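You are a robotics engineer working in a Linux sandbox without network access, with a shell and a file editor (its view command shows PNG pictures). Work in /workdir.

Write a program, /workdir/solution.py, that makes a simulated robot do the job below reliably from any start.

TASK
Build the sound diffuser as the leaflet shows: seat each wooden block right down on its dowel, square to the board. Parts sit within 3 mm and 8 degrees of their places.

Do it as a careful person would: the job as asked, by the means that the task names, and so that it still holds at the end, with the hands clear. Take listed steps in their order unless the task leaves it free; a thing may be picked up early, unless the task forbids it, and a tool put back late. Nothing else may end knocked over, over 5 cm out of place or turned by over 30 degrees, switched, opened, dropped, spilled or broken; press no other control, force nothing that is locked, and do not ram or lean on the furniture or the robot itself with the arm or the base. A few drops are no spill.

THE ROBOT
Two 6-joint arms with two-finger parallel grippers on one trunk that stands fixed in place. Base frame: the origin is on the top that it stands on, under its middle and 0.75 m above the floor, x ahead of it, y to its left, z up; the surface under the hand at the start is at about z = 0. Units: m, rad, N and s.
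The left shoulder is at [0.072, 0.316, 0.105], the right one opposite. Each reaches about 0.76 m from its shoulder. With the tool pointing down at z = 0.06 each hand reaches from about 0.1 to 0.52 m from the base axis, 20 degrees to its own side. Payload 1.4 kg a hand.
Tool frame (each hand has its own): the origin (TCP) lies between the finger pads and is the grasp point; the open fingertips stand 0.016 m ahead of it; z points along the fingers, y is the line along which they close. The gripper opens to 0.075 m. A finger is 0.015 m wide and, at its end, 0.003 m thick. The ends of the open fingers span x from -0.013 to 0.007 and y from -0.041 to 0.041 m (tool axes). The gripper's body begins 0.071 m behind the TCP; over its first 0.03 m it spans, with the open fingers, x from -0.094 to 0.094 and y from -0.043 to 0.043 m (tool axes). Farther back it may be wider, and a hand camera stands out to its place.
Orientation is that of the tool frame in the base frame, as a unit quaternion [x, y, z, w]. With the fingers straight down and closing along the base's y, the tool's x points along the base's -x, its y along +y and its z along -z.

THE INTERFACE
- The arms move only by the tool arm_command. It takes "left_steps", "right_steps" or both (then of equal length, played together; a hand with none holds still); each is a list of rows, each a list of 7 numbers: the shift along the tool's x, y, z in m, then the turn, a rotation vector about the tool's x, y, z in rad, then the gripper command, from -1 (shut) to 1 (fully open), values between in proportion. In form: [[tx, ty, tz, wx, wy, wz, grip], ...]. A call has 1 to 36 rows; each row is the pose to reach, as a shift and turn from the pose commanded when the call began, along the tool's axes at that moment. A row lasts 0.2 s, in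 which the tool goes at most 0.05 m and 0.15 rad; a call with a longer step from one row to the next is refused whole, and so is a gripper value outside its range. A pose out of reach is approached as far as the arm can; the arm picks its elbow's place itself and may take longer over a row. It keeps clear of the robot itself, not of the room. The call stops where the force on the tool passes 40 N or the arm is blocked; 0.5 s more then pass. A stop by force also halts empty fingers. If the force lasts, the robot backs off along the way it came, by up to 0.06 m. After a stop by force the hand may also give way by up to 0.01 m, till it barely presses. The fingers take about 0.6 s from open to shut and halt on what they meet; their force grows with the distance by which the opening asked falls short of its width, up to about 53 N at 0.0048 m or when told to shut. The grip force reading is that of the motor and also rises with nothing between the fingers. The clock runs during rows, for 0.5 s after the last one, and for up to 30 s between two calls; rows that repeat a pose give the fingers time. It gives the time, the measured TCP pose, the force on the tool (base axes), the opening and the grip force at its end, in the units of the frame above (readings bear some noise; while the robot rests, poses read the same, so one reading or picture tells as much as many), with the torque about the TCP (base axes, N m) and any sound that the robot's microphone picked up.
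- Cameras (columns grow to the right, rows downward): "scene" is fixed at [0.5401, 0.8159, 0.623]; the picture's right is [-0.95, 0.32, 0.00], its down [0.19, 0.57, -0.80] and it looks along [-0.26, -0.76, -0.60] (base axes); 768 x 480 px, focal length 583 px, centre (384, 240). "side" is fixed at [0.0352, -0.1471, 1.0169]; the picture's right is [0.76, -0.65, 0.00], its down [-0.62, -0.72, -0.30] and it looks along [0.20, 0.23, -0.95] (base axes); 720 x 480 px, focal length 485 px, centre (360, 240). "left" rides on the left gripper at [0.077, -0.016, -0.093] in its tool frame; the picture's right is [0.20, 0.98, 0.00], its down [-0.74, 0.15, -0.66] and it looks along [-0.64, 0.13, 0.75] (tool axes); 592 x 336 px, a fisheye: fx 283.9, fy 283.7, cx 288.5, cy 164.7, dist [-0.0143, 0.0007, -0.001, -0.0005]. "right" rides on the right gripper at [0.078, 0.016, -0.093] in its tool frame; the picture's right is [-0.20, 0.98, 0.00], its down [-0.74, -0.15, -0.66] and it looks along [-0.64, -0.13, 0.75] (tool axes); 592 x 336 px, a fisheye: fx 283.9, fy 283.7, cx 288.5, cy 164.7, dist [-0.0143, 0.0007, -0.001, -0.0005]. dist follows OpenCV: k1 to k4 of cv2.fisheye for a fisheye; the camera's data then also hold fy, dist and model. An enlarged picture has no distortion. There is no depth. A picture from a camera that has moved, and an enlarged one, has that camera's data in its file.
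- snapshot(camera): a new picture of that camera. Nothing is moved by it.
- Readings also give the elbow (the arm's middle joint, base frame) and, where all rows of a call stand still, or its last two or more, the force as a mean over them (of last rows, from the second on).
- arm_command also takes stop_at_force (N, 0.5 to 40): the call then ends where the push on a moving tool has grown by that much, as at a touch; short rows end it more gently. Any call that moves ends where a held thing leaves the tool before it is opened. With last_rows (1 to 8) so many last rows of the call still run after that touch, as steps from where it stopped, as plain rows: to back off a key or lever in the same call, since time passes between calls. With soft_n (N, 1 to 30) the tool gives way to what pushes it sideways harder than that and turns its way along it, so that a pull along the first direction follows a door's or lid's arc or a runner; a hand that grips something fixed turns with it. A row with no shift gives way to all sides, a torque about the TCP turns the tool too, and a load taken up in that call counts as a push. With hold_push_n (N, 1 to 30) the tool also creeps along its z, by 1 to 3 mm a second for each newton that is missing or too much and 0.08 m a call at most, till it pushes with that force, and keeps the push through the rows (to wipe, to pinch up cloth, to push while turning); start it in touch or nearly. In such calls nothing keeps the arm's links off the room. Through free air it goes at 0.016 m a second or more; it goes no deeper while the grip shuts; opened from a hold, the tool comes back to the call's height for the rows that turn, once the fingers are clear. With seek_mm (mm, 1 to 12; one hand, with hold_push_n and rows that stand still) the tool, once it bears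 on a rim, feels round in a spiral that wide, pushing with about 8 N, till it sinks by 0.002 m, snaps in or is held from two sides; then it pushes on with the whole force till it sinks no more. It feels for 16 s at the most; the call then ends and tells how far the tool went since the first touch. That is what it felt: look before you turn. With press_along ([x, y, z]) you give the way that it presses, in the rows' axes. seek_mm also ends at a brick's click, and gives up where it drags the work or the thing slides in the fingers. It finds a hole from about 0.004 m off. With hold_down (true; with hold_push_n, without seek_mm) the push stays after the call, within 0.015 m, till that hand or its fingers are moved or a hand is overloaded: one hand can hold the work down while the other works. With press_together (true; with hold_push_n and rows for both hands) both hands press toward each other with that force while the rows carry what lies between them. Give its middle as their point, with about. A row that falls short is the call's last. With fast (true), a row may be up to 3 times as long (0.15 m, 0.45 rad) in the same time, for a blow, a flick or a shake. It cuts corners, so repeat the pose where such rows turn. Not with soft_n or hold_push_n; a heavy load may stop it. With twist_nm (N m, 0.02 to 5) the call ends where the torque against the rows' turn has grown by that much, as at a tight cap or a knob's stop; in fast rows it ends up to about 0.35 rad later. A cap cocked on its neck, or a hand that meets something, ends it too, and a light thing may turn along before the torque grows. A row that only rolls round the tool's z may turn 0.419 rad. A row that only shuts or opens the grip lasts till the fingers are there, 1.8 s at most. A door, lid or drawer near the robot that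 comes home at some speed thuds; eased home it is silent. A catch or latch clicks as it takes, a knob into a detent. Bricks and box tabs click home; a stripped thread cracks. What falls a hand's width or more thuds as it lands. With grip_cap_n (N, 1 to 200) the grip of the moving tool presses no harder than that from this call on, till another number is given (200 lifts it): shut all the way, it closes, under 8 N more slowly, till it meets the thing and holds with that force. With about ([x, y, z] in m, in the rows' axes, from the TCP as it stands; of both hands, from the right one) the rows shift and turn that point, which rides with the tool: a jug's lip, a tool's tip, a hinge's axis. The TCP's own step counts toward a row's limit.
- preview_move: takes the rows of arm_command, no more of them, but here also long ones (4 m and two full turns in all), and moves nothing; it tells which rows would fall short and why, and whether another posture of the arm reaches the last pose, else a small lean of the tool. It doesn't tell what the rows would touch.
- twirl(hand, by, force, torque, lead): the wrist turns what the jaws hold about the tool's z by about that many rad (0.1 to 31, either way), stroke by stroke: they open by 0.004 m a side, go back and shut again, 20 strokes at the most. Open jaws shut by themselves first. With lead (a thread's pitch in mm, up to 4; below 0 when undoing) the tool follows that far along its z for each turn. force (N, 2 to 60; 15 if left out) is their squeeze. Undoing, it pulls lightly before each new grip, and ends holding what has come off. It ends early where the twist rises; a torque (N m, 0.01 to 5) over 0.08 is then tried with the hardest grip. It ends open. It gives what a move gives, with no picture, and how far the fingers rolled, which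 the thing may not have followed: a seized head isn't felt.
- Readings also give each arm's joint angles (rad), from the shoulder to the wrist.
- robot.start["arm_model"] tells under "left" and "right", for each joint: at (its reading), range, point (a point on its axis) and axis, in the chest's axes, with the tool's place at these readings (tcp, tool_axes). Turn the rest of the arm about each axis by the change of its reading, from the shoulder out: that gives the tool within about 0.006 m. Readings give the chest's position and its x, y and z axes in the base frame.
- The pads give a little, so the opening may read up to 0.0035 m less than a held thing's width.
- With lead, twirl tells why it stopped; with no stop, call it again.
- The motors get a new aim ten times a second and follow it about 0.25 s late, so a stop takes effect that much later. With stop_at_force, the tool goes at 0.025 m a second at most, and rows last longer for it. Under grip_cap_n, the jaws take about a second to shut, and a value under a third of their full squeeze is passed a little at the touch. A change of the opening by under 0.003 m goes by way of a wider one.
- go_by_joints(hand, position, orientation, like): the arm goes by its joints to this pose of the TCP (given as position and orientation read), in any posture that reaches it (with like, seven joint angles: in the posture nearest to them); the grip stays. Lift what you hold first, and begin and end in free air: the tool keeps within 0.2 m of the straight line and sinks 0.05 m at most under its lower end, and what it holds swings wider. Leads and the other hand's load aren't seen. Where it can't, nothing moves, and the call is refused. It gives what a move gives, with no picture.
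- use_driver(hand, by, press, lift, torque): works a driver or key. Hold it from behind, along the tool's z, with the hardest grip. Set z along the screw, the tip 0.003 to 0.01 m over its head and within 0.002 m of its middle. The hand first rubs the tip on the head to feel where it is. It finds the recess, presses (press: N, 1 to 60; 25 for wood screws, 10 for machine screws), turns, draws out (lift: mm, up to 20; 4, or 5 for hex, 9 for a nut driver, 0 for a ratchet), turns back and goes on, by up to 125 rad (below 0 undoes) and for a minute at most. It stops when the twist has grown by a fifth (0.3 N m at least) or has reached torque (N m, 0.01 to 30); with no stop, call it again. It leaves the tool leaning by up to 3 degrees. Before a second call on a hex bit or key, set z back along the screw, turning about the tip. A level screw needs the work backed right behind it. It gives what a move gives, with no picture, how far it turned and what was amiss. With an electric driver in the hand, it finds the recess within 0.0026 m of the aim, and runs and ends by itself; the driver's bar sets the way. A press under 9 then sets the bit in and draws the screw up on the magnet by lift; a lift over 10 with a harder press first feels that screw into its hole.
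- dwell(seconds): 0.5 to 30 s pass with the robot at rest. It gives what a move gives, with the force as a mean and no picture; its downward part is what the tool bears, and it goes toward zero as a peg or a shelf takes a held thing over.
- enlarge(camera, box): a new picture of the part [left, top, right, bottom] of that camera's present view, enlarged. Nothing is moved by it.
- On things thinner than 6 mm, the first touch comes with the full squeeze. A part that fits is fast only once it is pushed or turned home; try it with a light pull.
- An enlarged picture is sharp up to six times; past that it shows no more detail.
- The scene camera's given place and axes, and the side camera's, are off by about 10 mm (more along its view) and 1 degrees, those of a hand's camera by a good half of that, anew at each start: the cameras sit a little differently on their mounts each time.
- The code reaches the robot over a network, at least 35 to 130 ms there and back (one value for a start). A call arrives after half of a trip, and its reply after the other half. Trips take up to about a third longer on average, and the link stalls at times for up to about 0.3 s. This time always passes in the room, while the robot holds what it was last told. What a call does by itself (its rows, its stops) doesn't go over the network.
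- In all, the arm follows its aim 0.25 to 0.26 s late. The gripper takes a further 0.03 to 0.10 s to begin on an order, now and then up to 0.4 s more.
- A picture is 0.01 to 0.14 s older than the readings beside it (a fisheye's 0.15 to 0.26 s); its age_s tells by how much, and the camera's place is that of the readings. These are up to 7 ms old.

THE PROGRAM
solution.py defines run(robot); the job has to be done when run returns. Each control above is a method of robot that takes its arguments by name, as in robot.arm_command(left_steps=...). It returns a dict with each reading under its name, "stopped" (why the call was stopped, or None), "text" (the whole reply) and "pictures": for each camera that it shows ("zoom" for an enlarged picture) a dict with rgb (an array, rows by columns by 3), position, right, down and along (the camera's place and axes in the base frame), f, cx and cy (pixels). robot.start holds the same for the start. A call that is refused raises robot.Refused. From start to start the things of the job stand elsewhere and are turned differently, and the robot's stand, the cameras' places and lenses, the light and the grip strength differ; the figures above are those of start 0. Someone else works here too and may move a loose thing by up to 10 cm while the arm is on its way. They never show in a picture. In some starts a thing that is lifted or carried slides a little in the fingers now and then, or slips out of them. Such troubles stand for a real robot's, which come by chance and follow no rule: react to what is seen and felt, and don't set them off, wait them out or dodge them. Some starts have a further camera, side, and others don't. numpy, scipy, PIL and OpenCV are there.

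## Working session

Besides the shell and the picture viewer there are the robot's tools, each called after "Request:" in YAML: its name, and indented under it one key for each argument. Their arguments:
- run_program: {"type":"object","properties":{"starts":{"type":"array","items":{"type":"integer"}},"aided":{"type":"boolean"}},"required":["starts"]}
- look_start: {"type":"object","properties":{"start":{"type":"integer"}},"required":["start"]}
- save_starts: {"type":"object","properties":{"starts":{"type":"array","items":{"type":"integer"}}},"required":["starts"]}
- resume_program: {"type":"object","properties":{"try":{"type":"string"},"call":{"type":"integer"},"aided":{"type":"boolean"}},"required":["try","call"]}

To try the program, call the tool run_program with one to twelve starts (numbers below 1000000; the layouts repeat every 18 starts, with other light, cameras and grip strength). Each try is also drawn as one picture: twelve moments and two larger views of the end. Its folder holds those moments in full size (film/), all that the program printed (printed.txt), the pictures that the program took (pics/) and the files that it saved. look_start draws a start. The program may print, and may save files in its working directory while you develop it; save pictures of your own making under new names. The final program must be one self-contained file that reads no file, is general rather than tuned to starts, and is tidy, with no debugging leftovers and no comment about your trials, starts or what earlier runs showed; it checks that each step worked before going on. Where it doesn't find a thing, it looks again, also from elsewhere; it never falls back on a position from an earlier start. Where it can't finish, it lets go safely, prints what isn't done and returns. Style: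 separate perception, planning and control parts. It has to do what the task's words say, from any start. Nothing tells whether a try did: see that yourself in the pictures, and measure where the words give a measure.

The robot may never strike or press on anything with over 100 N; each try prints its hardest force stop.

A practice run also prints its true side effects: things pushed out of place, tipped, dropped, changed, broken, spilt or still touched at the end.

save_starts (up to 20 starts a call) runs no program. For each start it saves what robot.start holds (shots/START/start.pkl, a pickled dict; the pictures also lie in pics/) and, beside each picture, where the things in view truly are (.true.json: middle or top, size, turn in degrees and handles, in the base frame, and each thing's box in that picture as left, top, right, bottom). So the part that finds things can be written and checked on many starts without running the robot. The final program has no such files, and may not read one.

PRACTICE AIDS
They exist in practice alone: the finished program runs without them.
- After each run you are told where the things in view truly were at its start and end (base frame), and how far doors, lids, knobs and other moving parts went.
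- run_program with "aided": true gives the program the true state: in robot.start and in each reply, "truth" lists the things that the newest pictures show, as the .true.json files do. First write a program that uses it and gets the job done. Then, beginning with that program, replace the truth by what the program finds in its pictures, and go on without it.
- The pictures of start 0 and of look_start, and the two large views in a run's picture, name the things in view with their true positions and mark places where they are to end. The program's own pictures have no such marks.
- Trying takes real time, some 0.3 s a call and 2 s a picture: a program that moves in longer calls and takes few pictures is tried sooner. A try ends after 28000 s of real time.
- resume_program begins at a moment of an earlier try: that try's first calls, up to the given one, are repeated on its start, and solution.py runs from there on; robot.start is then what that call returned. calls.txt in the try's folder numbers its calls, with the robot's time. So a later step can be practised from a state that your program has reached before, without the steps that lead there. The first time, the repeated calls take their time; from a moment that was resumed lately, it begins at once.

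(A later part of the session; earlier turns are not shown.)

```bash
cd /workdir; ls; ls runs | tail -20; wc -l parts/*.py; cat dev/build.sh; cat tmp/both.py
```

```text
__pycache__
dev
parts
pics
runs
shots
solution.py
start0
tmp
015_start13
016_start39
016_start41
016_start43
016_start44
016_start47
016_start49
016_start50
016_start54
017_start30
018_start30
019_start30
020_start30
021_start30
022_start38
022_start45
022_start46
022_start48
022_start53
022_start68
    36 parts/00_head.py
   125 parts/10_geometry.py
   151 parts/15_arm_model.py
   347 parts/20_edges.py
   380 parts/30_finding.py
   187 parts/35_room.py
   140 parts/37_eyes.py
   178 parts/40_planning.py
   194 parts/45_choosing.py
   162 parts/50_control.py
   319 parts/60_job.py
  2219 total
#!/bin/bash
# build.sh [final]
cd /workdir
if [ "$1" = final ]; then cat parts/*.py > solution.py; else cat parts/*.py dev/debug.py $1 > solution.py; fi
python3 -m py_compile solution.py && mkdir -p tmp/bak && tar czf tmp/bak/$(date +%d%H%M%S).tgz parts dev && wc -l solution.py

_follow = Arm.follow
D.chance = None; D.drops = 0; D.since = 0
def follow(arm, postures):
    if D.chance is None: D.chance = np.random.default_rng(int(abs(D.start['right_force'][0] * 10) + D.start['pictures']['scene']['rgb'].sum()))
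    if arm.held is not None and D.move.cell is not None:
        D.since += 1
        if D.since >= 3 and D.drops < 5:
            D.since = 0; D.drops += 1
            _play = arm.play
            def play(poses, **o):
                del arm.play
                k = int(len(poses) * D.chance.uniform(.2, 1.0)); held = arm.held
                arm.play(poses[:max(k - 3, 1)])
                tilt = D.chance.uniform(-.3, .3); last = poses[max(k - 4, 0):k]
                last = np.array([p @ frame(turn([0, tilt * (i + 1) / len(last), 0])) for i, p in enumerate(last)])
                if held.length > .04 and arm.pose[2, 3] - held.length < .05 or arm.pose[2, 3] < .08: last = poses[max(k - 4, 0):k]
                rows = arm.rows(arm.read, last); r = rows[arm.side + '_steps']
                r[-1][6] = r[max(len(r) - 2, 0)][6] = .35; r += [r[-1][:6] + [.35]] * 2 + [r[-1][:6] + [-1]] * 4
                arm.readings.update(arm.robot.arm_command(**rows, fast=True))
                log('@@@ DROPPED', held.kind, 'from', arm.pose[:3, 3] * 1000, 'tilt %.0f' % np.degrees(tilt))
                raise Setback('injected drop')
            arm.play = play
    _follow(arm, postures)
Arm.follow = follow

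_eyes_init = Eyes.__init__
def eyes_init(eyes, robot, room, arms):
    _eyes_init(eyes, robot, room, arms)
    if int(robot.start['pictures']['scene']['rgb'].sum()) % 2:
        eyes.fixed.pop('side', None); print('side camera hidden')
Eyes.__init__ = eyes_init
```

```bash
cd /workdir; cat parts/60_job.py
```

```text
# ======================================================================================
# The job
# ======================================================================================


class Job:
    """Surveys the table, then takes stock and makes one move, round after round, till the blocks are seated."""

    MOST_ROUNDS = 90
    TABLE = table_grid(0.04, (0.06, 0.58, -0.42, 0.56)).reshape(-1, 3) + UP * 0.03

    def __init__(self, robot):
        readings = dict(robot.start)
        self.arms = [Arm(robot, side, readings) for side in SIDES]
        self.arms[0].other, self.arms[1].other = self.arms[::-1]
        self.room = Room()
        self.eyes = Eyes(robot, self.room, self.arms)
        self.chooser = Chooser(self.room, self.arms)
        self.sweeps, self.redone = 0, []

    # ---- Getting about

    def space(self, arm):
        return Space(self.room, arm, max(arm.opening, arm.asked_opening), arm.held, arm.grip, (), arm.other.balls())

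    def go(self, arm, posture):
        for route in itertools.islice(self.space(arm).routes(arm.angles, posture), 4):
            if arm.can_follow(route):
                return arm.follow(route)
        raise Setback(f"there is no free way for the {arm.side} arm")

    def go_to(self, arm, tool):
        self.go(arm, arm.linkage.solve(arm.calibration.read(tool)))

    def park(self, arm):
        heading = 0.9 * SIDES[arm.side]
        place = arm.linkage.base + 0.2 * np.array([np.cos(heading), np.sin(heading)])
        rest = arm.linkage.solve(pointing([*place, 0.25], heading, 0.6))
        if norm(arm.angles - rest) > 0.1:
            self.go(arm, rest)

    def tour(self, arm, postures):
        """Visit postures in turn, pausing at each; one that cannot be got to is left out."""
        self.park(arm.other)
        arm.asked_opening = OPEN
        for posture in postures:
            try:
                self.go(arm, posture)
            except Setback as setback:
                print(setback)
            else:
                yield posture

    # ---- Looking round

    def survey(self):
        """Find where the hands' cameras sit, the board and the blocks, from further places if need be."""
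        for arm in self.arms:
            arm.asked_opening = OPEN
            outward = unit(np.r_[arm.read[:2, 3] - arm.linkage.base, 0])
            arm.slide(nudged(arm.pose, np.r_[UP * 0.07, np.cross(outward, UP) * 0.45]), pace=0.02)
            self.park(arm)
        parts = self.TABLE, self.TABLE[self.TABLE[:, 1] > -0.08], self.TABLE[self.TABLE[:, 1] < 0.22]
        fixed_views = [(name, self.eyes.fixed_view(name, part)) for name in self.eyes.fixed for part in parts]
        taken = {arm: [] for arm in self.arms}
        for done in (0, 5, 10):
            for arm in self.arms:
                points = self.TABLE[self.TABLE[:, 1] * SIDES[arm.side] > -0.25]
                postures = viewpoints(self.room, arm, points, done + 5)[done:]
                for _ in self.tour(arm, sorted(postures, key=lambda angles: angles[5])):
                    taken[arm].append((arm.read, self.eyes.hand_view(arm).picture))
                self.park(arm)
            mounts = [find_mount([picture for _, picture in taken[arm]], arm.mount, arm.opening) for arm in self.arms]
            if all(mount is not None for mount in mounts):
                for arm, mount in zip(self.arms, mounts):
                    arm.mount = mount
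                hand_views = [(arm, read, arm.view_of(picture)) for arm in self.arms for read, picture in taken[arm]]
                if self.eyes.take_in([entry for entry in fixed_views if entry[1] is not None], hand_views):
                    return
        raise Setback("the pictures do not show the board and the fingers")

    def search(self, points, found, count, done=0):
        """Look at some points, with the fixed cameras and then with each hand from so many places that
        it has not `done` before, till `found` says so."""
        views = self.eyes.glance(points)
        for arm in sorted(self.arms, key=lambda arm: norm(arm.linkage.base - points[:, :2].mean(0))):
            if found():
                return
            for _ in self.tour(arm, viewpoints(self.room, arm, points, done + count)[done:]):
                views.append(self.eyes.look(arm))
                if found():
                    return
            self.room.seek_fallen([view for view in views if view is not None], points)

    def find_lost(self):
        """Search round where each lost block was. One that is not near there counts as missing."""
        for block in self.room.lost():
            for reach, done in ((0.12, 0), (0.2, 2)):
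                if block.lost:
                    round_it = table_grid(reach / 3, (-reach, 1.1 * reach) * 2).reshape(-1, 3)
                    self.search(round_it + [*block.pose[:2, 3], 0.02], lambda: not block.lost, 3, done)
            if block.lost and block.cell is None:
                self.room.blocks.remove(block)
            block.lost = False

    def sweep(self):
        """Search the whole table for the missing blocks, each time from other places."""
        self.sweeps += 1
        self.search(self.TABLE, lambda: not self.room.missing(), 4, 4 * self.sweeps)

    def inspect(self):
        """Measure the seated blocks anew, from above."""
        tops = np.array([block.top for block in self.room.seated().values()])
        for block in self.room.seated().values():
            block.doubt = doubt([0.0005, 0.0005, 0.001], [0.3, 0.3, 3])
        arm = min(self.arms, key=lambda arm: norm(arm.linkage.base - tops[:, :2].mean(0)))
        for _ in self.tour(arm, viewpoints(self.room, arm, tops, 2)):
            self.eyes.look(arm)

    # ---- Taking and setting down

    def take(self, move):
        """Grip and lift a block. False if it is no longer as it was."""
        arm, block = move.arm, move.block
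        planned = block.pose
        self.park(arm.other)
        arm.asked_opening = OPEN
        self.go_to(arm, backed(planned @ move.grip, HOVER))
        for distance in (0.55 * HOVER, 0.0, None):
            block.loosen(0.003, 4)
            self.eyes.look(arm)
            twist = twist_between(planned, block.pose)
            if block.lost or norm(twist[:3]) > 0.012 or norm(twist[3:]) > 0.15:
                return False
            stopped = distance is not None and arm.slide(backed(block.pose @ move.grip, distance), stop_at_force=15)
            if stopped:
                raise Setback(f"the {arm.side} hand did not get to the {block.kind} block: {stopped}")
        arm.settle(block.pose @ move.grip, 0.0012)
        arm.set_opening(0.0)
        if not arm.grips:
            raise Setback(f"the {arm.side} hand did not get the {block.kind} block")
        self.room.hand_out(block)
        arm.held, arm.grip = block, inverse(block.pose) @ arm.pose
        arm.first_grip = arm.grip = shifted(arm.grip, -arm.grip[:3, 1] * (arm.grip[:3, 1] @ arm.grip[:3, 3]))
        self.eyes.look(arm)
        arm.first_grip = arm.grip
        self.lift(arm)
        return True

    def lift(self, arm):
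        """Raise the held block straight up, to where it has room on all sides if that can be had."""
        tools = shifted(arm.pose, np.outer(np.arange(LIFT, 0.14, 0.01), UP))
        space = self.space(arm)
        angles = space.postures(tools)
        gaps = np.where(arm.linkage.slack(angles) > 0.02, space.clearances(angles)[0], -1)
        arm.slide(tools[np.minimum(gaps, 0.008).argmax()], pace=0.008)

    def line_up(self, arm, pose):
        """Bring the held block's foot to where it is in this pose, until a picture shows it there."""
        foot = -UP * arm.held.length / 2
        for _ in range(3):
            arm.settle(pose @ arm.grip, 0.0007, carry(inverse(arm.grip), foot))
            self.eyes.look(arm)
            if arm.miss(pose @ arm.grip, carry(inverse(arm.grip), foot)) < 0.0009:
                return

    def lower(self, arm, pose, pace):
        """Lower the held block to a pose, or till it meets something. Gives how far above it that leaves it."""
        arm.slide(pose @ arm.grip, pace, stop_at_force=15)
        return (arm.pose @ inverse(arm.grip))[2, 3] - pose[2, 3]

    def seat(self, move):
        arm, goal = move.arm, move.goal
        shifts = way_in(self.room, move.block, move.cell)
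        if shifts is None:
            raise Setback(f"something is in the way of the {move.block.kind} block")
        gate, beside, over = shifts
        self.go_to(arm, shifted(goal, gate) @ arm.grip)
        self.eyes.look(arm)
        arm.settle(shifted(goal, gate) @ arm.grip, 0.003)
        if self.lower(arm, shifted(goal, beside), 0.005) > 0.006:
            raise Setback(f"the {move.block.kind} block met something on its way in")
        for trial in (0, 0), (0, 0), (1, 0), (-1, 0), (0, 1), (0, -1):
            aside = 0.0015 * np.array([*trial, 0])
            self.line_up(arm, shifted(goal, over + aside))
            if over[2] > DOWEL_CLEAR + 0.001:
                if self.lower(arm, shifted(goal, UP * DOWEL_CLEAR + aside), 0.004) > over[2] - DOWEL_CLEAR - 0.008:
                    continue
                over = UP * DOWEL_CLEAR
                self.line_up(arm, shifted(goal, over + aside))
            left = self.lower(arm, shifted(goal, aside - UP * 0.004), 0.002) - 0.004
            if 0.0015 < left < 0.011:
                left = self.lower(arm, shifted(goal, -UP * 0.005), 0.002) - 0.005
            if left < 0.0015:
                return self.let_go(arm, move.cell)
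        raise Setback(f"the {move.block.kind} block does not go onto its dowel")

    def put_down(self, move):
        arm, goal = move.arm, move.goal
        self.go_to(arm, shifted(goal, UP * LIFT) @ arm.grip)
        self.eyes.look(arm)
        for start, end, pace in (LIFT, 0.005, 0.005), (0.005, -0.002, 0.002):
            arm.settle(shifted(goal, UP * start) @ arm.grip, 0.002)
            if all(self.lower(arm, shifted(goal, UP * end), pace) > 0.006 for _ in range(2)):
                raise Setback(f"the {move.block.kind} block did not get down to the table")
        self.let_go(arm)

    def let_go(self, arm, cell=None):
        """Open the fingers, back away and look at how the block was left."""
        arm.relax()
        block = arm.held
        block.pose, block.cell = arm.pose @ inverse(arm.grip), cell
        if cell is None:
            block.pose = block.at_rest
            block.loosen(0.005, 6)
        else:
            square = yaw_of(block.pose) - yaw_of(self.room.board.pose)
            block.pose = self.room.board.seat(cell, block.length) @ upright(np.zeros(3), square)
            block.doubt = doubt([0.0005, 0.0005, 0.001], [0.3, 0.3, 2])
        arm.held = None
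        self.room.take_back(block)
        arm.set_opening(AJAR)
        arm.slide(backed(arm.pose, 0.7 * HOVER))
        self.eyes.look(arm)

    def carry_out(self, move):
        aim = move.block.pose @ move.grip
        try:
            if self.take(move):
                aim = move.goal @ move.grip
                (self.put_down if move.cell is None else self.seat)(move)
        except Setback:
            if move.arm.held is None or move.arm.grips:
                move.arm.mishaps.append(aim)
            raise

    def free_hand(self, arm):
        """Get a hand empty and clear of things."""
        block = arm.held
        if block is not None and arm.grips:
            self.lift(arm)
            self.eyes.look(arm)
            move = self.chooser.setting_down(arm)
            if move is None:
                raise Setback(f"there is no room to put the {block.kind} block down")
            arm.mishaps.append(move.goal @ move.grip)
            self.put_down(move)
            arm.mishaps.pop()
            return
        if block is not None:
            block.pose = upright([*(arm.pose @ inverse(arm.grip))[:2, 3], block.length / 2])
            block.lost, block.way_up, arm.held = True, 0.0, None
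            self.room.take_back(block)
        if arm.asked_opening < AJAR:
            arm.set_opening(AJAR)
        if self.space(arm).clearances(arm.angles[None])[0][0] < 0.012:
            arm.slide(backed(arm.pose, 0.7 * HOVER))

    # ---- The whole

    def take_stock(self):
        """Empty the hands, find what is lost, and count a crooked block as loose if it can be done again."""
        for arm in self.arms:
            self.free_hand(arm)
        self.find_lost()
        if self.room.missing() and not self.sweeps:
            self.sweep()
        for block in self.room.crooked():
            if self.redone.count(block.cell) < 2 and self.chooser.can_take(block):
                self.redone.append(block.cell)
                block.cell = None

    def build(self):
        inspected = False
        for _ in range(self.MOST_ROUNDS):
            try:
                self.take_stock()
                kind = next((kind for kind in LENGTHS if self.room.open_cells(kind)), None)
                move = kind and self.chooser.next_move(kind)
                if move:
                    inspected = False
                    self.carry_out(move)
                elif kind is None and not inspected:
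                    inspected = True
                    self.inspect()
                elif kind in self.room.missing() and self.sweeps < 4:
                    self.sweep()
                elif kind and any(arm.patience < min(len(arm.mishaps), 5) for arm in self.arms):
                    for arm in self.arms:
                        arm.patience += 1
                else:
                    return
            except Setback as setback:
                print(setback)

    def finish(self):
        """Leave the hands empty and clear, and tell what is not done."""
        for step, arm in itertools.product((self.free_hand, self.free_hand, self.park), self.arms):
            try:
                step(arm)
            except Setback as setback:
                print(setback)
        faults = [f"no {kind} block in row {i + 1}, column {j + 1}"
                  for kind in LENGTHS for i, j in self.room.open_cells(kind)]
        faults += [f"the {block.kind} block in row {block.cell[0] + 1}, column {block.cell[1] + 1} sits crooked"
                   for block in self.room.crooked()]
        print("Not done: " + "; ".join(faults) + "." if faults else "All thirteen blocks are seated.")


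def run(robot):
    job = Job(robot)
    try:
        job.survey()
        job.build()
    except Setback as setback:
        print(setback)
    job.finish()
```

```bash
cd /workdir; cat parts/00_head.py parts/35_room.py parts/37_eyes.py
```

```text
"""Builds the sound diffuser of the leaflet: thirteen wooden blocks, each seated on its dowel.

The parts of this file, in order: what is known beforehand, geometry, the arms as models, perception,
planning, control and the job itself. Lengths are in metres and poses are 4 x 4 matrices. The "room"
frame is the base frame as the cameras see it, tied to the board.
"""
import itertools

import cv2
import numpy as np
from scipy import ndimage
from scipy.linalg import block_diag
from scipy.sparse.csgraph import dijkstra
from scipy.spatial.transform import Rotation

# ======================================================================================
# The kit and the robot
# ======================================================================================

WIDTH = 0.040
LENGTHS = {"short": 0.030, "medium": 0.055, "long": 0.080, "longest": 0.105}  # the leaflet's order
PLAN = (("long", "medium", "longest", None),  # the leaflet's view from above, red strip at the bottom
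        (None, "short", "long", "longest"),
        ("medium", "longest", "short", "long"),
        ("short", "long", None, "medium"))
PITCH = 0.0416
BOARD_SIDE, BOARD_TOP = 0.196, 0.018
DOWEL_RADIUS, DOWEL_TOP, DOWEL_CHAMFER = 0.0048, 0.0337, 0.0012
STRIP = (-0.0953, -0.0868, -0.0503, 0.0503)  # x from, to, y from, to on the board
BEVEL = 0.0006
CELLS = {(i, j): np.array([(1.5 - i) * PITCH, (1.5 - j) * PITCH])
         for i in range(4) for j in range(4) if PLAN[i][j]}

SIDES = {"left": 1.0, "right": -1.0}
FULL_OPENING = 0.075
TIP = 0.016  # how far the fingertips stand ahead of the TCP


# ======================================================================================
# Perception: the room as a whole
# ======================================================================================

# The robot's own body between the arms, as boxes: the trunk, and the foot and the pole of its mast.
TRUNK = ((upright([-0.1, 0, 0.04]), np.array([0.11, 0.25, 0.05])),
         (upright([0, 0, 0.025]), np.array([0.045, 0.045, 0.025])),
         (upright([-0.03, 0, 0.3]), np.array([0.05, 0.025, 0.3])))


class Clutter:
    """Whatever else stands on the table: the space behind which too few pictures show the bare table."""

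    STEP, HEIGHT = 0.01, 0.155

    def __init__(self):
        self.places = table_grid(self.STEP)[:, :, None] + np.outer(np.arange(0, self.HEIGHT + 0.06, self.STEP), UP)
        self.free = self.places[..., 2] > self.HEIGHT
        self.field = None
        self.settle([])

    def carve(self, views, bodies):
        looks, clear = np.zeros((2, *self.free.shape))
        solids = [carry(pose, box_corners(half)) for pose, half in (body.boxes[0] for body in bodies)]
        for view in views:
            rough = cv2.morphologyEx(np.log(view.smooth + 15), cv2.MORPH_GRADIENT, np.ones((3, 3))).max(2) > 0.22
            bare = cv2.erode(view.colours["table"] * ~rough, np.ones((2, 2)))
            pixels = view.project(self.places)
            shown = view.shows(pixels, 1) & (sample(view.cover(map(view.local, solids), 2), pixels) == 0)
            looks += shown
            clear += shown & (sample(bare, pixels) > 127)
        self.free |= (clear > 0.3 * looks) | (clear > 3) & (self.places[..., 2] > 0)
        self.settle(bodies)

    def settle(self, bodies):
        """Leave out the known bodies, specks and what would float, and measure the distances to the rest."""
        for body in bodies:
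            self.free |= (box_distance(*body.boxes[0], self.places[:, :, 1]) < body.surround)[..., None]
        heights = np.logical_and.accumulate(~self.free, axis=2).sum(2)
        patches = ndimage.label(heights, np.ones((3, 3)))[0]
        heights = ndimage.grey_closing(heights * (np.bincount(patches.ravel()) > 3)[patches], 3)
        standing = np.arange(self.free.shape[2]) < heights[..., None]
        self.field = (ndimage.distance_transform_edt(~standing) - ndimage.distance_transform_edt(standing)) * self.STEP

    def distance(self, points):
        at = (points - self.places[0, 0, 0]) / self.STEP
        above = np.maximum(points[..., 2] - self.places[0, 0, -1, 2], 0)
        return ndimage.map_coordinates(self.field, np.moveaxis(at, -1, 0), order=1, mode="nearest") + above


class Room:
    """The board and the blocks, kept up to date from pictures; those in a hand are only counted."""

    SUREST = doubt([0.0005, 0.0005, 0.0002], [0.2, 0.2, 0.6])

    def __init__(self):
        self.board, self.blocks, self.carried, self.clutter = None, [], [], Clutter()

    def hand_out(self, block):
        self.blocks.remove(block)
        self.carried.append(block)
        block.glimpsed = False

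    def take_back(self, block):
        self.carried.remove(block)
        self.blocks.append(block)

    def bodies(self, *without):
        """The board and the blocks whose places are known."""
        blocks = [block for block in self.blocks if not block.lost and block not in without]
        return blocks if self.board is None else [self.board, *blocks]

    def boxes(self, *without):
        return [box for body in self.bodies(*without) + self.lost() for box in body.boxes] + list(TRUNK)

    def loose(self, kind=None):
        return [block for block in self.blocks if block.cell is None and not block.lost and kind in (None, block.kind)]

    def seated(self):
        return {block.cell: block for block in self.blocks if block.cell is not None}

    def lost(self):
        return [block for block in self.blocks if block.lost]

    def missing(self):
        """The kinds of which fewer blocks are known than the leaflet uses."""
        known = [block.kind for block in self.blocks + self.carried]
        return [kind for kind in LENGTHS if known.count(kind) < sum(row.count(kind) for row in PLAN)]

    def sought(self, lost):
        kinds = self.missing() + [block.kind for block in lost]
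        return [kind for kind in LENGTHS if kind in kinds]

    def open_cells(self, kind):
        return [cell for cell in CELLS if PLAN[cell[0]][cell[1]] == kind and cell not in self.seated()]

    def crooked(self):
        """The seated blocks that are not right down or not square to the board."""
        return [block for block in self.seated().values() if block.foot[2] > BOARD_TOP + 0.0025
                or abs(off_square(yaw_of(block.pose) - yaw_of(self.board.pose))) > np.radians(5)]

    def vague_distance(self, points):
        """How far points are from the clutter, and from where a lost block may now be."""
        distances = [box_distance(upright(block.pose[:3, 3] * [1, 1, 0]), np.array([0.12, 0.12, block.length]), points)
                     for block in self.lost()]
        return np.min([self.clutter.distance(points)] + distances, axis=0)

    def locate(self, view, covariance, believed=None, reaches=(12, 7, 4, 2.5)):
        """Fit a view to the room, and the blocks with it. Gives the view's covariance, or None."""
        blocks = [block for block in self.blocks if not block.lost and view.shows(view.project(block.skin)).any()]
        former = {thing: thing.pose for thing in [view, *blocks]}
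        free = {view: covariance, **{block: block.doubt for block in blocks}}
        edges = fit(view, [self.board, *blocks], free, reaches=reaches, believed=believed)
        confirmed = 0
        for body in edges.bodies:
            count, share = edges.support(body)
            confirmed += count * (share > 0.6)
            if body is not self.board and (count < 8 or share <= 0.6):
                body.pose = former.pop(body)
        if confirmed < 12 or confirmed < 0.35 * len(edges.owner):
            for thing, pose in former.items():
                thing.pose = pose
            return None
        for block in blocks:
            if block in former:
                block.doubt = np.diag(np.minimum(np.diag(block.doubt), np.diag(edges.doubts[block] + self.SUREST)))
        return edges.doubts[view]

    def review(self, view):
        """Mark the blocks that a located view should show and does not, and look in it for all such."""
        for block in self.blocks:
            if view.f * WIDTH / norm(block.pose[:3, 3] - view.eye) > 16:
                in_sight, share, colour = evidence(view, block, self.bodies(block))
                if in_sight > 0.4 and share > 0.7 and colour > 0.4:
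                    block.lost = False
                    self.check_way_up(view, block)
                elif in_sight > 0.4 and share < (0.55 if colour < 0.15 else 0.35):
                    block.lost = True
        kinds = self.sought([block for block in self.lost() if not block.glimpsed])
        for block in find_blocks(view, self.bodies(), kinds):
            block.glimpsed = True
            self.enter(block)

    def check_way_up(self, view, block):
        if np.isfinite(block.way_up):
            block.way_up += hole_evidence(view, block, self.bodies(block))
        if block.way_up < 0:
            block.pose, block.way_up = block.pose @ frame(turn([np.pi, 0, 0])), -block.way_up

    def seek_fallen(self, views, points):
        """Look round some points for the lost and missing blocks, however they may lie."""
        area = np.column_stack([points.min(0), points.max(0)])[:2].ravel()
        for kind in self.sought(self.lost()):
            block = find_fallen(views, kind, self.bodies(), area)
            if block is not None:
                for view in views:
                    self.check_way_up(view, block)
                self.enter(block)

    def enter(self, found):
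        """Take a block that was found for the nearest lost one of its kind, or for one that was missing."""
        same = [block for block in self.lost() if block.kind == found.kind]
        if same:
            block = min(same, key=lambda block: norm(block.pose[:3, 3] - found.pose[:3, 3]))
            block.lost = False
            if block.cell is None or norm(block.pose[:3, 3] - found.pose[:3, 3]) > 0.003:
                block.pose, block.doubt, block.glimpsed, block.cell = found.pose, found.doubt, found.glimpsed, None
                block.way_up = min(block.way_up, found.way_up)
        elif found.kind in self.missing():
            self.blocks.append(found)
            self.clutter.settle(self.bodies())

    def collect(self, views):
        """Find the blocks in located views, and keep those that the views together bear out best."""
        for view in views:
            self.blocks += find_blocks(view, self.bodies())
        for _ in range(2):
            for view in views:
                self.locate(view, doubt(0.002, 0.3), reaches=(6, 4, 2.5))
        credits = {block: sum(credit(view, block, self.bodies(block)) for view in views) for block in self.blocks}
        self.blocks = []
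        for block in sorted(credits, key=credits.get, reverse=True):
            if credits[block] > 0 and block.kind in self.missing():
                self.blocks.append(block)
        self.clutter.carve(views, self.bodies())


# ======================================================================================
# Perception at work: taking the pictures
# ======================================================================================


class Eyes:
    """Takes pictures, locates them in the room and learns from them."""

    def __init__(self, robot, room, arms):
        self.robot, self.room, self.arms = robot, room, arms
        self.fixed = {name: picture for name, picture in robot.start["pictures"].items() if name not in SIDES}
        self.tones, self.corrections = {}, {}

    def hand_view(self, arm):
        reply = self.robot.snapshot(camera=arm.side)
        arm.readings.update(reply)
        view = arm.view_of(reply["pictures"][arm.side])
        view.mask_balls(arm.other.balls(), 0.015)
        view.mask_balls(arm.link_balls(2), -0.005)
        return view

    def fixed_view(self, name, points):
        """A picture from a fixed camera, enlarged to some points; or None if it does not see them."""
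        whole = View(self.fixed[name])
        pixels = whole.project(points)
        pixels = pixels[whole.shows(pixels)]
        if len(pixels) < 2:
            return None
        zoom = np.clip((whole.size / (np.ptp(pixels, axis=0) + 30)).min(), 1, 6)
        corner = np.clip((pixels.min(0) + pixels.max(0) - whole.size / zoom) / 2, 0, whole.size * (1 - 1 / zoom))
        box = np.r_[corner, corner + whole.size / zoom].astype(int).tolist()
        view = View(self.robot.enlarge(camera=name, box=box)["pictures"]["zoom"])
        view.pose = self.corrections.get(name, np.eye(4)) @ view.given
        for arm in self.arms:
            view.mask_balls(arm.balls(), 0.015)
        return view

    def locate_fixed(self, name, view, start=None):
        """Locate a fixed camera's view, and keep how far that camera is from its given place."""
        believed = self.corrections.get(name, np.eye(4)) @ view.given
        view.pose = believed if start is None else start
        if start is None and name not in self.corrections:
            align(view, self.room.bodies(), 0.05)
        if self.room.locate(view, doubt(0.015, 1.5), believed) is None:
            view.pose = believed
        else:
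            self.corrections[name] = view.pose @ inverse(view.given)

    def locate_hand(self, arm, view, read, start=None):
        """Locate a hand's view that was taken at this reading, and teach the arm's calibration."""
        before = arm.calibration.arrive(arm.linkage.solve(read))
        tool = arm.calibration.true(read)
        believed = tool @ arm.mount
        to_camera = lever(believed[:3, 3] - tool[:3, 3])
        view.pose = believed if start is None else start
        after = self.room.locate(view, to_camera @ before @ to_camera.T, believed)
        if after is None and start is None:
            align(view, self.room.bodies(), np.clip(3 * np.sqrt(np.diag(before)[3:].max()), 0.03, 0.12))
            after = self.room.locate(view, to_camera @ before @ to_camera.T, believed)
        if after is None:
            view.pose = believed
            return False
        back = np.linalg.inv(to_camera)
        arm.calibration.learn(before, back @ after @ back.T, twist_between(tool, view.pose @ inverse(arm.mount)))
        return True

    def measure_load(self, arm, view):
        """Bring the grip up to date, seeing whether the block has slid in the fingers, and mask the block."""
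        block, tool, others = arm.held, view.pose @ inverse(arm.mount), self.room.bodies()
        block.pose, pinch = tool @ inverse(arm.first_grip), tool @ upright(PAD)
        spread = doubt([0.0004, 0.0008, 0.0004], [0.5, 0.1, 0.5])
        slid = find_slide(view, block, pinch, others)
        if slid is not None:
            block.pose, spread = slid, doubt(0.0007, 0.5)
        to_block = lever(block.pose[:3, 3] - pinch[:3, 3]) @ block_diag(tool[:3, :3], tool[:3, :3])
        edges = fit(view, [block], {block: to_block @ spread @ to_block.T}, others, (4, 2.5), bevel_play=0.0014)
        count, share = edges.support()
        measured = count > 15 and share > 0.55
        if measured:
            arm.grip = inverse(block.pose) @ tool
            arm.first_grip = arm.first_grip if slid is None else arm.grip
        block.pose = tool @ inverse(arm.grip)
        view.mask([view.local(carry(block.pose, box_corners(block.half)))], 4)
        return measured

    def look(self, arm):
        """One picture from a hand: its load, its own place and the blocks in sight are brought up to date."""
        view = self.hand_view(arm)
        classify(view, self.tones[arm.side])
        if arm.held is not None:
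            self.measure_load(arm, view)
        located = self.locate_hand(arm, view, arm.read)
        self.room.review(view)
        return view if located else None

    def glance(self, points):
        """Check the blocks round some points with the fixed cameras. Gives the views."""
        views = []
        for name in self.corrections:
            view = self.fixed_view(name, points)
            if view is not None:
                classify(view, self.tones[name])
                self.room.locate(view, doubt(0.002, 0.15), reaches=(5, 2.5))
                self.room.review(view)
                views.append(view)
        return views

    def take_in(self, fixed_views, hand_views):
        """Build the room from the survey: lists of (camera, view) and of (arm, reading, view)."""
        named = fixed_views + [(arm.side, view) for arm, _, view in hand_views]
        for name in {name for name, _ in named}:
            self.tones[name] = table_tone([view for camera, view in named if camera == name])
        for name, view in named:
            classify(view, self.tones[name])
        boards = {view: find_board(view) for _, view in named}
        boards = {view: pose for view, pose in boards.items() if pose is not None}
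        if not boards:
            return False
        if self.room.board is None:
            x, y, yaw = np.median([[*pose[:2, 3], yaw_of(pose)] for pose in boards.values()], axis=0)
            self.room.board = Board(upright([x, y, 0], yaw))
        starts = {view: self.room.board.pose @ inverse(pose) @ view.given for view, pose in boards.items()}
        located = []
        for arm, read, view in sorted(hand_views, key=lambda entry: entry[2] not in starts):
            if self.locate_hand(arm, view, read, starts.get(view)) or any(
                    other is arm and seen in starts for other, _, seen in hand_views):
                located.append(view)
        for name, view in sorted(fixed_views, key=lambda entry: entry[1] not in starts):
            if view in starts or name in self.corrections:
                self.locate_fixed(name, view, starts.get(view))
            if name in self.corrections:
                located.append(view)
        self.room.collect(sorted(located, key=lambda view: view.fisheye is not None))
        for name, view in reversed(fixed_views):
            self.locate_fixed(name, view)
        for arm, read, view in hand_views:
            self.locate_hand(arm, view, read, view.pose)
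        return True
```

```bash
cd /workdir; cat parts/40_planning.py parts/45_choosing.py
```

```text
# ======================================================================================
# Planning: grips, ways through the room, and places to look from
# ======================================================================================

PAD = np.array([-0.001, 0.0, 0.007])  # the middle of what the pads touch, in the tool frame
PAD_DEPTH = 0.009  # so far below a block's top the fingertips stay over the next shorter kind
TILTS = np.radians([-30, -20, -10, 0, 10, 18, 26, 34, 41, 47])
FINGERS_DOWN = np.diag([-1.0, 1.0, -1.0])
QUARTERS = frame(turn(np.outer(np.arange(4) * np.pi / 2, UP)))
OPEN, AJAR = 0.058, 0.049
HOVER, LIFT = 0.05, 0.025
TURRET = np.array([0.045, 0.045, 0.07])  # half the size of a box round an arm's foot
DOWEL_CLEAR = DOWEL_TOP - BOARD_TOP + 0.005  # so far above its seat a block passes over the dowel


def pointing(position, heading, tilt):
    """The tool with its fingers down, then tilted so that their tips lead in the heading's direction."""
    return frame(turn(UP * heading) @ turn([0, -tilt, 0]) @ FINGERS_DOWN, position)


def grips_on(block):
    """The tool's poses in the block's frame, by attitude and quarter turn: from above for a block that
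    stands, else from all round with the camera to either side."""
    if block.stands:
        tools = [pointing(UP * (block.length / 2 - PAD_DEPTH), 0, tilt) for tilt in TILTS]
    else:
        inner = block.half - 0.011
        tools = [pointing(np.zeros(3), 0, tilt) @ upright(np.zeros(3), roll)
                 for tilt in np.linspace(0, np.pi, 25) for roll in (0, np.pi)]
        tools = [shifted(tool, np.clip(-0.1 * tool[:3, 2], -inner, inner)) for tool in tools]
    return QUARTERS @ np.array(tools)[:, None] @ frame(position=-PAD)


def backed(tool, distance):
    return tool @ upright(-UP * distance)


def crowding(clearance, wanted):
    return (np.maximum(wanted - clearance, 0) / wanted) ** 2


class Space:
    """The room as one arm finds it, with a given opening and load."""

    def __init__(self, room, arm, opening, load=None, grip=None, without=(), other_balls=()):
        self.room, self.arm = room, arm
        self.shape = gripper_balls(opening, SIDES[arm.side])
        if load is not None:
            skin = carry(inverse(grip), box_skin(load.half))
            self.shape = np.vstack([self.shape, np.column_stack([skin, np.zeros(len(skin))])])
        self.turrets = [(upright([*each.linkage.base, TURRET[2]]), TURRET) for each in (arm, arm.other)]
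        self.boxes = room.boxes(*without) + self.turrets
        self.boxes += [(upright(ball[:3]), np.full(3, 0.8 * ball[3])) for ball in other_balls if ball[3] > 0.025]

    def clearances(self, angles):
        """For each posture: the gap to the known things and the table, and the gap to what is known less
        well, which is the clutter and how near the robot lets the gripper come to its upper arm and the turrets."""
        tools, joints, _ = self.arm.linkage.forward(angles)
        upper_arm = balls_along(joints[:, 1], joints[:, 2], 8, 0.063)[:, :, None]
        bulk = self.shape[self.shape[:, 3] > 0.012]
        own_gaps = np.linalg.norm(carry(tools, bulk[:, :3])[:, None] - upper_arm[..., :3], axis=3)
        own_gaps -= bulk[:, 3] + upper_arm[..., 3]
        tools = nudged(tools, self.arm.calibration.error(angles))
        forearm = balls_along(joints[:, 2], joints[:, 3], 5, 0.045)
        points = np.concatenate([carry(tools, self.shape[:, :3]), forearm[..., :3]], 1)
        radii = np.broadcast_to(np.r_[self.shape[:, 3], forearm[0, :, 3]], points.shape[:2])
        gaps = np.minimum(points[..., 2] - radii, 0.04)
        for pose, half in self.boxes:
            reach = np.abs(pose[:3, :3]) @ half + 0.04
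            near = np.ones(gaps.shape, bool)
            for axis in range(3):
                near &= np.abs(points[..., axis] - pose[axis, 3]) < reach[axis] + radii
            if near.any():
                gaps[near] = np.minimum(gaps[near], box_distance(pose, half, points[near]) - radii[near])
        vague = np.min([box_distance(*box, points) - 0.02 for box in self.turrets]
                       + [self.room.vague_distance(points)], axis=0)
        return gaps.min(1), np.minimum((vague - radii).min(1), own_gaps.min((1, 2)))

    def postures(self, tools):
        return self.arm.linkage.solve(self.arm.calibration.read(tools))

    def strain(self, tools, wanted=0.012, least=0.001):
        """How unwelcome each pose of the tool is; infinite where it cannot be taken."""
        angles = self.postures(tools.reshape(-1, 4, 4))
        slack = self.arm.linkage.slack(angles)
        strain = np.full(len(angles), np.inf)
        able = slack > 0.03
        if able.any():
            gap, clutter_gap = self.clearances(angles[able])
            strain[able] = np.where(gap < least, np.inf, 2 * crowding(slack[able], 0.15) + 2 * crowding(gap, wanted)
                                    + np.minimum(crowding(clutter_gap, 0.015), 6))
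        blame = np.zeros(len(angles))
        for mishap in self.arm.mishaps:
            twists = twist_between(mishap, tools.reshape(-1, 4, 4)) / np.repeat([0.03, 0.4], 3)
            blame += np.exp(-(twists ** 2).sum(1))
        return np.where(blame > self.arm.patience, np.inf, strain + 3 * blame).reshape(tools.shape[:-2])

    def toll(self, start, end, length, least):
        gap, clutter_gap = self.clearances(start + np.outer(np.linspace(0, 1, int(length / 0.012) + 3), end - start))
        if gap.min() < least:
            return np.inf
        return length * (25 * crowding(gap, 0.022).mean() + 6 * crowding(clutter_gap, 0.02).mean())

    def waypoints(self, ends):
        """Free postures above the two ends of a way, and some all round."""
        chance = np.random.default_rng(0)
        found = []
        for tool in nudged(self.arm.linkage.forward(ends)[0], self.arm.calibration.error(ends)):
            outward = unit(np.r_[tool[:2, 3] - self.arm.linkage.base, 0])
            twists = [np.r_[UP * rise, np.cross(outward, UP) * tilt]
                      for rise in (0.03, 0.06, 0.09, 0.12, 0.15) for tilt in (0, 0.25, 0.5)]
            twists += [np.r_[chance.uniform([-0.07, -0.07, 0.01], [0.07, 0.07, 0.16]),
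                             np.cross(outward, UP) * chance.uniform(0, 0.6)] for _ in range(16)]
            found.append(self.postures(nudged(tool, np.array(twists))))
        found.append(self.postures(np.array([
            pointing([*self.arm.linkage.base + out * np.array([np.cos(way), np.sin(way)]), height], way, 0.65)
            for way in np.arange(-1.6, 1.7, 0.4) for out, height in ((0.24, 0.27), (0.36, 0.25))])))
        found = np.vstack(found)
        found = found[self.arm.linkage.slack(found) > 0.04]
        return found[self.clearances(found)[0] > 0.008]

    def routes(self, start, goal):
        """Lists of postures that lead from one to the other, straight in the joints between them, best first."""
        ends = np.array([start, goal])
        least = min(0.005, self.clearances(ends)[0].min() - 0.001)
        nodes = np.vstack([ends, self.waypoints(ends)])
        lengths = np.linalg.norm((nodes[:, None] - nodes) * [0.35, 0.35, 0.3, 0.2, 0.15, 0.1], axis=2)
        costs, tried = 1.3 * lengths + 0.08, np.zeros(lengths.shape, bool)
        for attempt in range(400):
            usable = np.where(tried | (attempt % 80 < 79), costs, np.inf)
            totals, previous = dijkstra(usable, indices=1, return_predecessors=True)
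            if np.isinf(totals[0]):
                continue
            path = [0]
            while path[-1] != 1:
                path.append(previous[path[-1]])
            untried = [(a, b) for a, b in zip(path, path[1:]) if not tried[a, b]]
            if not untried:
                yield nodes[path]
                costs[path[:-1], path[1:]] = costs[path[1:], path[:-1]] = np.inf
                costs[path[1:-1]] += 1
            for a, b in untried:
                tried[a, b] = tried[b, a] = True
                costs[a, b] = costs[b, a] = lengths[a, b] + 0.05 + self.toll(nodes[a], nodes[b], lengths[a, b], least)


def high_postures(arm):
    """A spread of postures well above the table, on the arm's own side, with the camera looking down."""
    linkage = arm.linkage
    angles = np.random.default_rng(0).uniform(*(linkage.limits + [0.12, -0.12]).T, (60000, 6))
    tools = np.concatenate([linkage.forward(some)[0] for some in np.array_split(angles, 12)])
    x, y, z = tools[:, :3, 3].T
    out = np.linalg.norm(tools[:, :2, 3] - linkage.base, axis=1)
    return angles[(x > 0.14) & (x < 0.42) & (y * SIDES[arm.side] > 0) & (out > 0.16) & (out < 0.4) & (z > 0.18)
                  & (z < 0.33) & (tools[:, 2, 2] < -0.35) & ((tools @ arm.mount)[:, 2, 2] < -0.3)
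                  & (linkage.slack(angles) > 0.1) & (np.abs(angles[:, 0]) < 1.7)]


def viewpoints(room, arm, points, count):
    """Postures from which the hand's camera together sees the points best."""
    need = np.ones(len(points))
    gap, clutter_gap = Space(room, arm, OPEN).clearances(arm.lookouts)
    angles = arm.lookouts[(gap > 0.035) & (clutter_gap > 0.03)]
    cameras = nudged(arm.linkage.forward(angles)[0], arm.calibration.error(angles)) @ arm.mount
    local = carry(inverse(cameras), points)
    distance = np.linalg.norm(local, axis=2)
    steep = (cameras[:, None, 2, 3] - points[:, 2]) / distance
    worth = arm.blank.shows(arm.blank.pixels(local), 20) * steep * np.minimum(0.33 / distance, 1)
    worth *= np.exp(-0.04 * np.linalg.norm(angles - arm.angles, axis=1))[:, None]
    chosen = []
    for _ in range(min(count, len(angles))):
        best = (worth @ need).argmax()
        chosen.append(angles[best])
        need *= 1 - 0.75 * worth[best]
        worth[np.linalg.norm(cameras[:, :3, 3] - cameras[best, :3, 3], axis=1) < 0.05] = 0
    return chosen


# ======================================================================================
# Planning: which block goes where next, and in which hand
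# ======================================================================================

DETOUR = 5.0  # the strain that is worth setting a block down and gripping it anew
TILT_STRAINS = 0.5 * ((TILTS[:, None] - 0.3) / 0.4) ** 2
MIDDLE = np.array([0.24, 0.0])  # a part of the table that both hands reach well


def gap_to(block, poses, others):
    """The gap between a block at each of these poses and the nearest of some other blocks."""
    points = carry(poses, box_skin(block.half))
    return np.min([box_distance(other.pose, other.half, points).min(1) for other in others]
                  + [np.ones(len(poses))], axis=0)


def way_in(room, block, cell):
    """Three shifts from a seat: a roomy gate, a stop beside the neighbours, and a stop right over it; or None.

    The block comes down a little aside, away from its neighbours, as low as they let it.
    """
    seat = room.board.seat(cell, block.length)
    neighbours = [other for other in room.blocks if other is not block and norm(other.pose[:2, 3] - seat[:2, 3]) < 0.09]
    if gap_to(block, seat[None], neighbours)[0] < -0.004:
        return None
    rises = np.arange(DOWEL_CLEAR, 0.13, 0.005)
    options = []
    for x, y in itertools.product((-1, 0, 1), repeat=2):
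        aside = seat[:3, :3] @ [x, y, 0]
        near, far = (gap_to(block, shifted(seat, np.outer(rises, UP) + size * aside), neighbours)
                     for size in (0.004, 0.012))
        stop = max(np.flatnonzero(near < 0.0045), default=-1) + 1
        roomy = [(k, 0.012) for k in range(stop + 3, len(rises)) if (far[stop:] > 0.0045).all() and far[k] > 0.011]
        roomy += [(k, 0.004) for k in range(stop + 3, len(rises)) if near[k] > 0.011]
        if roomy:
            gate, size = min(roomy)
            options.append((3 * stop + gate + 0.1 * norm(aside), rises[gate] * UP + size * aside,
                            rises[stop] * UP + 0.004 * aside, rises[stop] * UP))
    return min(options, key=lambda option: option[0])[1:] if options else None


class Move:
    """One block taken by one hand and set down again, on a cell of the board or on the table."""

    def __init__(self, strain, arm, block, grip, goal, cell=None):
        self.strain, self.arm, self.block, self.grip, self.goal, self.cell = strain, arm, block, grip, goal, cell


def easiest(moves):
    return min((move for move in moves if np.isfinite(move.strain)), key=lambda move: move.strain, default=None)


class Chooser:
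    """Weighs grips for taking and for setting down. Strains come as arrays by attitude and quarter turn."""

    def __init__(self, room, arms):
        self.room, self.arms = room, arms

    def handling(self, arm, tools, *without):
        """The strain of coming to each of these poses, and of lifting a block from it."""
        stops = [tools, backed(tools, HOVER / 2), backed(tools, HOVER), shifted(tools, UP * LIFT)]
        space = Space(self.room, arm, OPEN, without=without)
        return np.max([space.strain(stop, least=0.002) for stop in stops], axis=0)

    def taking(self, arm, block, pose, *without):
        strain = self.handling(arm, pose @ grips_on(block), block, *without)
        return strain + TILT_STRAINS if block.stands else strain

    def can_take(self, block, *without):
        return any(np.isfinite(self.taking(arm, block, block.pose, *without).min()) for arm in self.arms)

    def seating(self, arm, block, cell):
        tools, shifts = self.room.board.seat(cell, block.length) @ grips_on(block), way_in(self.room, block, cell)
        if shifts is None:
            return np.full(tools.shape[:2], np.inf)
        stops = [tools, backed(tools, HOVER / 2)] + [shifted(tools, shift) for shift in shifts]
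        return Space(self.room, arm, AJAR, without=(block,)).strain(np.array(stops), wanted=0.009).max(0) + TILT_STRAINS

    @staticmethod
    def join(arm, block, taking, setting, goal, cell=None):
        """The least strained move with one attitude at both ends."""
        total = taking.min(1) + setting.min(1)
        attitude = total.argmin()
        quarter = taking[attitude].argmin()
        goal = goal @ QUARTERS[setting[attitude].argmin() - quarter]
        return Move(total[attitude], arm, block, grips_on(block)[attitude, quarter], goal, cell)

    def next_move(self, kind):
        """A move that stands a fallen block up, seats one of this kind, or gets one nearer to that; or None."""
        for block in self.room.loose():
            move = None if block.stands else self.righting(block)
            if move is not None:
                return move
        move = self.seating_move([block for block in self.room.loose(kind) if block.stands], self.room.open_cells(kind))
        return move or self.making_room([block for block in self.room.loose(kind) if not self.can_take(block)])

    def seating_move(self, blocks, cells):
        """The first move of the easiest way to share these blocks out to these cells; or None."""
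        if not blocks:
            return None
        taking = {(arm, block): self.taking(arm, block, block.pose) for arm in self.arms for block in blocks}
        seating = {(arm, cell): self.seating(arm, blocks[0], cell) for arm in self.arms for cell in cells}
        moves = {(block, cell): min((self.join(arm, block, taking[arm, block], seating[arm, cell],
                                               self.room.board.seat(cell, block.length), cell) for arm in self.arms),
                                    key=lambda move: move.strain) for block in blocks for cell in cells}
        pairs = min((list(zip(blocks, order)) for order in itertools.permutations(cells)),
                    key=lambda pairs: sum(min(moves[pair].strain, 2 * DETOUR) for pair in pairs))
        for block, cell in sorted(pairs, key=lambda pair: (moves[pair].strain > DETOUR, pair[1][0])):
            options = [moves[block, cell]]
            if options[0].strain > DETOUR:
                options += self.relays(block, taking, {arm: seating[arm, cell] for arm in self.arms})
            if easiest(options):
                return easiest(options)
        return None

    def spots(self, block, near, count, room=0.045):
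        """Places on the table with so much room round them, a spread of those nearest to a point."""
        places = table_grid(0.02, (0.14, 0.46, -0.45, 0.55)).reshape(-1, 3) + UP * 0.01
        gaps = np.min([box_distance(*box, places) for box in self.room.boxes(block)]
                      + [self.room.vague_distance(places) - 0.015], axis=0)
        worth = 3 * np.minimum(gaps, room + 0.035) - np.linalg.norm(places[:, :2] - near, axis=1)
        worth[gaps < room] = -np.inf
        found = []
        while len(found) < count and np.isfinite(worth.max()):
            found.append(places[worth.argmax(), :2])
            worth[np.linalg.norm(places[:, :2] - found[-1], axis=1) < 0.05] = -np.inf
        return found

    def standing_poses(self, block, near, count, yaws=(0, np.pi / 4)):
        return [upright([*spot, block.length / 2], yaw) for spot in self.spots(block, near, count) for yaw in yaws]

    def resting_poses(self, block, near):
        """Free poses for the block on the table, standing and lying, turned every way."""
        yaws = np.arange(12) * np.pi / 6
        lying = [upright([*spot, WIDTH / 2], yaw) @ frame(turn([0, np.pi / 2, 0]))
                 for spot in self.spots(block, near, 6, norm(block.half[1:]) + 0.017) for yaw in yaws]
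        return np.array(self.standing_poses(block, near, 8, yaws) + lying).reshape(-1, 4, 4)

    def righting(self, block):
        """A move that stands a fallen block on the table, or lays it so that a hand then can; or None."""
        grips, rests = grips_on(block), self.resting_poses(block, (MIDDLE + block.pose[:2, 3]) / 2)
        standing = rests[:, 2, 2] > 0.5
        if not standing.any():
            return None
        setting = {arm: np.array([self.handling(arm, rests @ grip, block) for grip in grips[:, 0]])
                   for arm in self.arms}
        onward = np.min([strain + strain[:, standing].min(1, keepdims=True) for strain in setting.values()],
                        axis=(0, 1))
        onward = np.where(standing, 0, onward + 2.0)
        moves = []
        for arm in self.arms:
            taking = self.taking(arm, block, block.pose)
            total = taking.min(1, keepdims=True) + setting[arm] + onward
            attitude, rest = np.unravel_index(total.argmin(), total.shape)
            quarter = taking[attitude].argmin()
            moves.append(Move(total.min(), arm, block, grips[attitude, quarter], rests[rest] @ QUARTERS[-quarter]))
        return easiest(moves)

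    def setting_down(self, arm):
        """A move that puts the held block on the table as it is gripped, standing if it can be; or None."""
        rests = self.resting_poses(arm.held, (arm.pose[:2, 3] + arm.linkage.base) / 2 + [0.05, 0])
        if not len(rests):
            return None
        goals = (rests[:, None] @ QUARTERS).reshape(-1, 4, 4)
        strains = self.handling(arm, goals @ arm.grip) + DETOUR * (goals[:, 2, 2] < 0.5)
        strains += np.linalg.norm(goals[:, :2, 3] - arm.pose[:2, 3], axis=1)
        return easiest([Move(strains.min(), arm, arm.held, arm.grip, goals[strains.argmin()])])

    def relays(self, block, taking, seating):
        """Moves to spots on the table from which a hand can then seat the block."""
        moves = []
        for spot in self.standing_poses(block, MIDDLE, 8):
            there = {arm: self.taking(arm, block, spot) for arm in self.arms}
            onward = min((there[arm].min(1) + seating[arm].min(1)).min() for arm in self.arms)
            for arm in self.arms:
                moves.append(self.join(arm, block, taking[arm, block], there[arm], spot))
                moves[-1].strain += onward + 2.0
        return moves

    def making_room(self, blocks):
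        """A move that takes a standing block out of the way of one that cannot be gripped; or None."""
        moves = []
        for block, other in itertools.product(blocks, self.room.loose()):
            if (other is block or not other.stands or norm(other.pose[:2, 3] - block.pose[:2, 3]) > 0.18
                    or not self.can_take(block, other)):
                continue
            for arm in self.arms:
                taking = self.taking(arm, other, other.pose)
                moves += [self.join(arm, other, taking, self.taking(arm, other, spot), spot)
                          for spot in self.standing_poses(other, MIDDLE, 12)
                          if np.isfinite(taking.min()) and norm(spot[:2, 3] - block.pose[:2, 3]) > 0.16]
        return easiest(moves)
```

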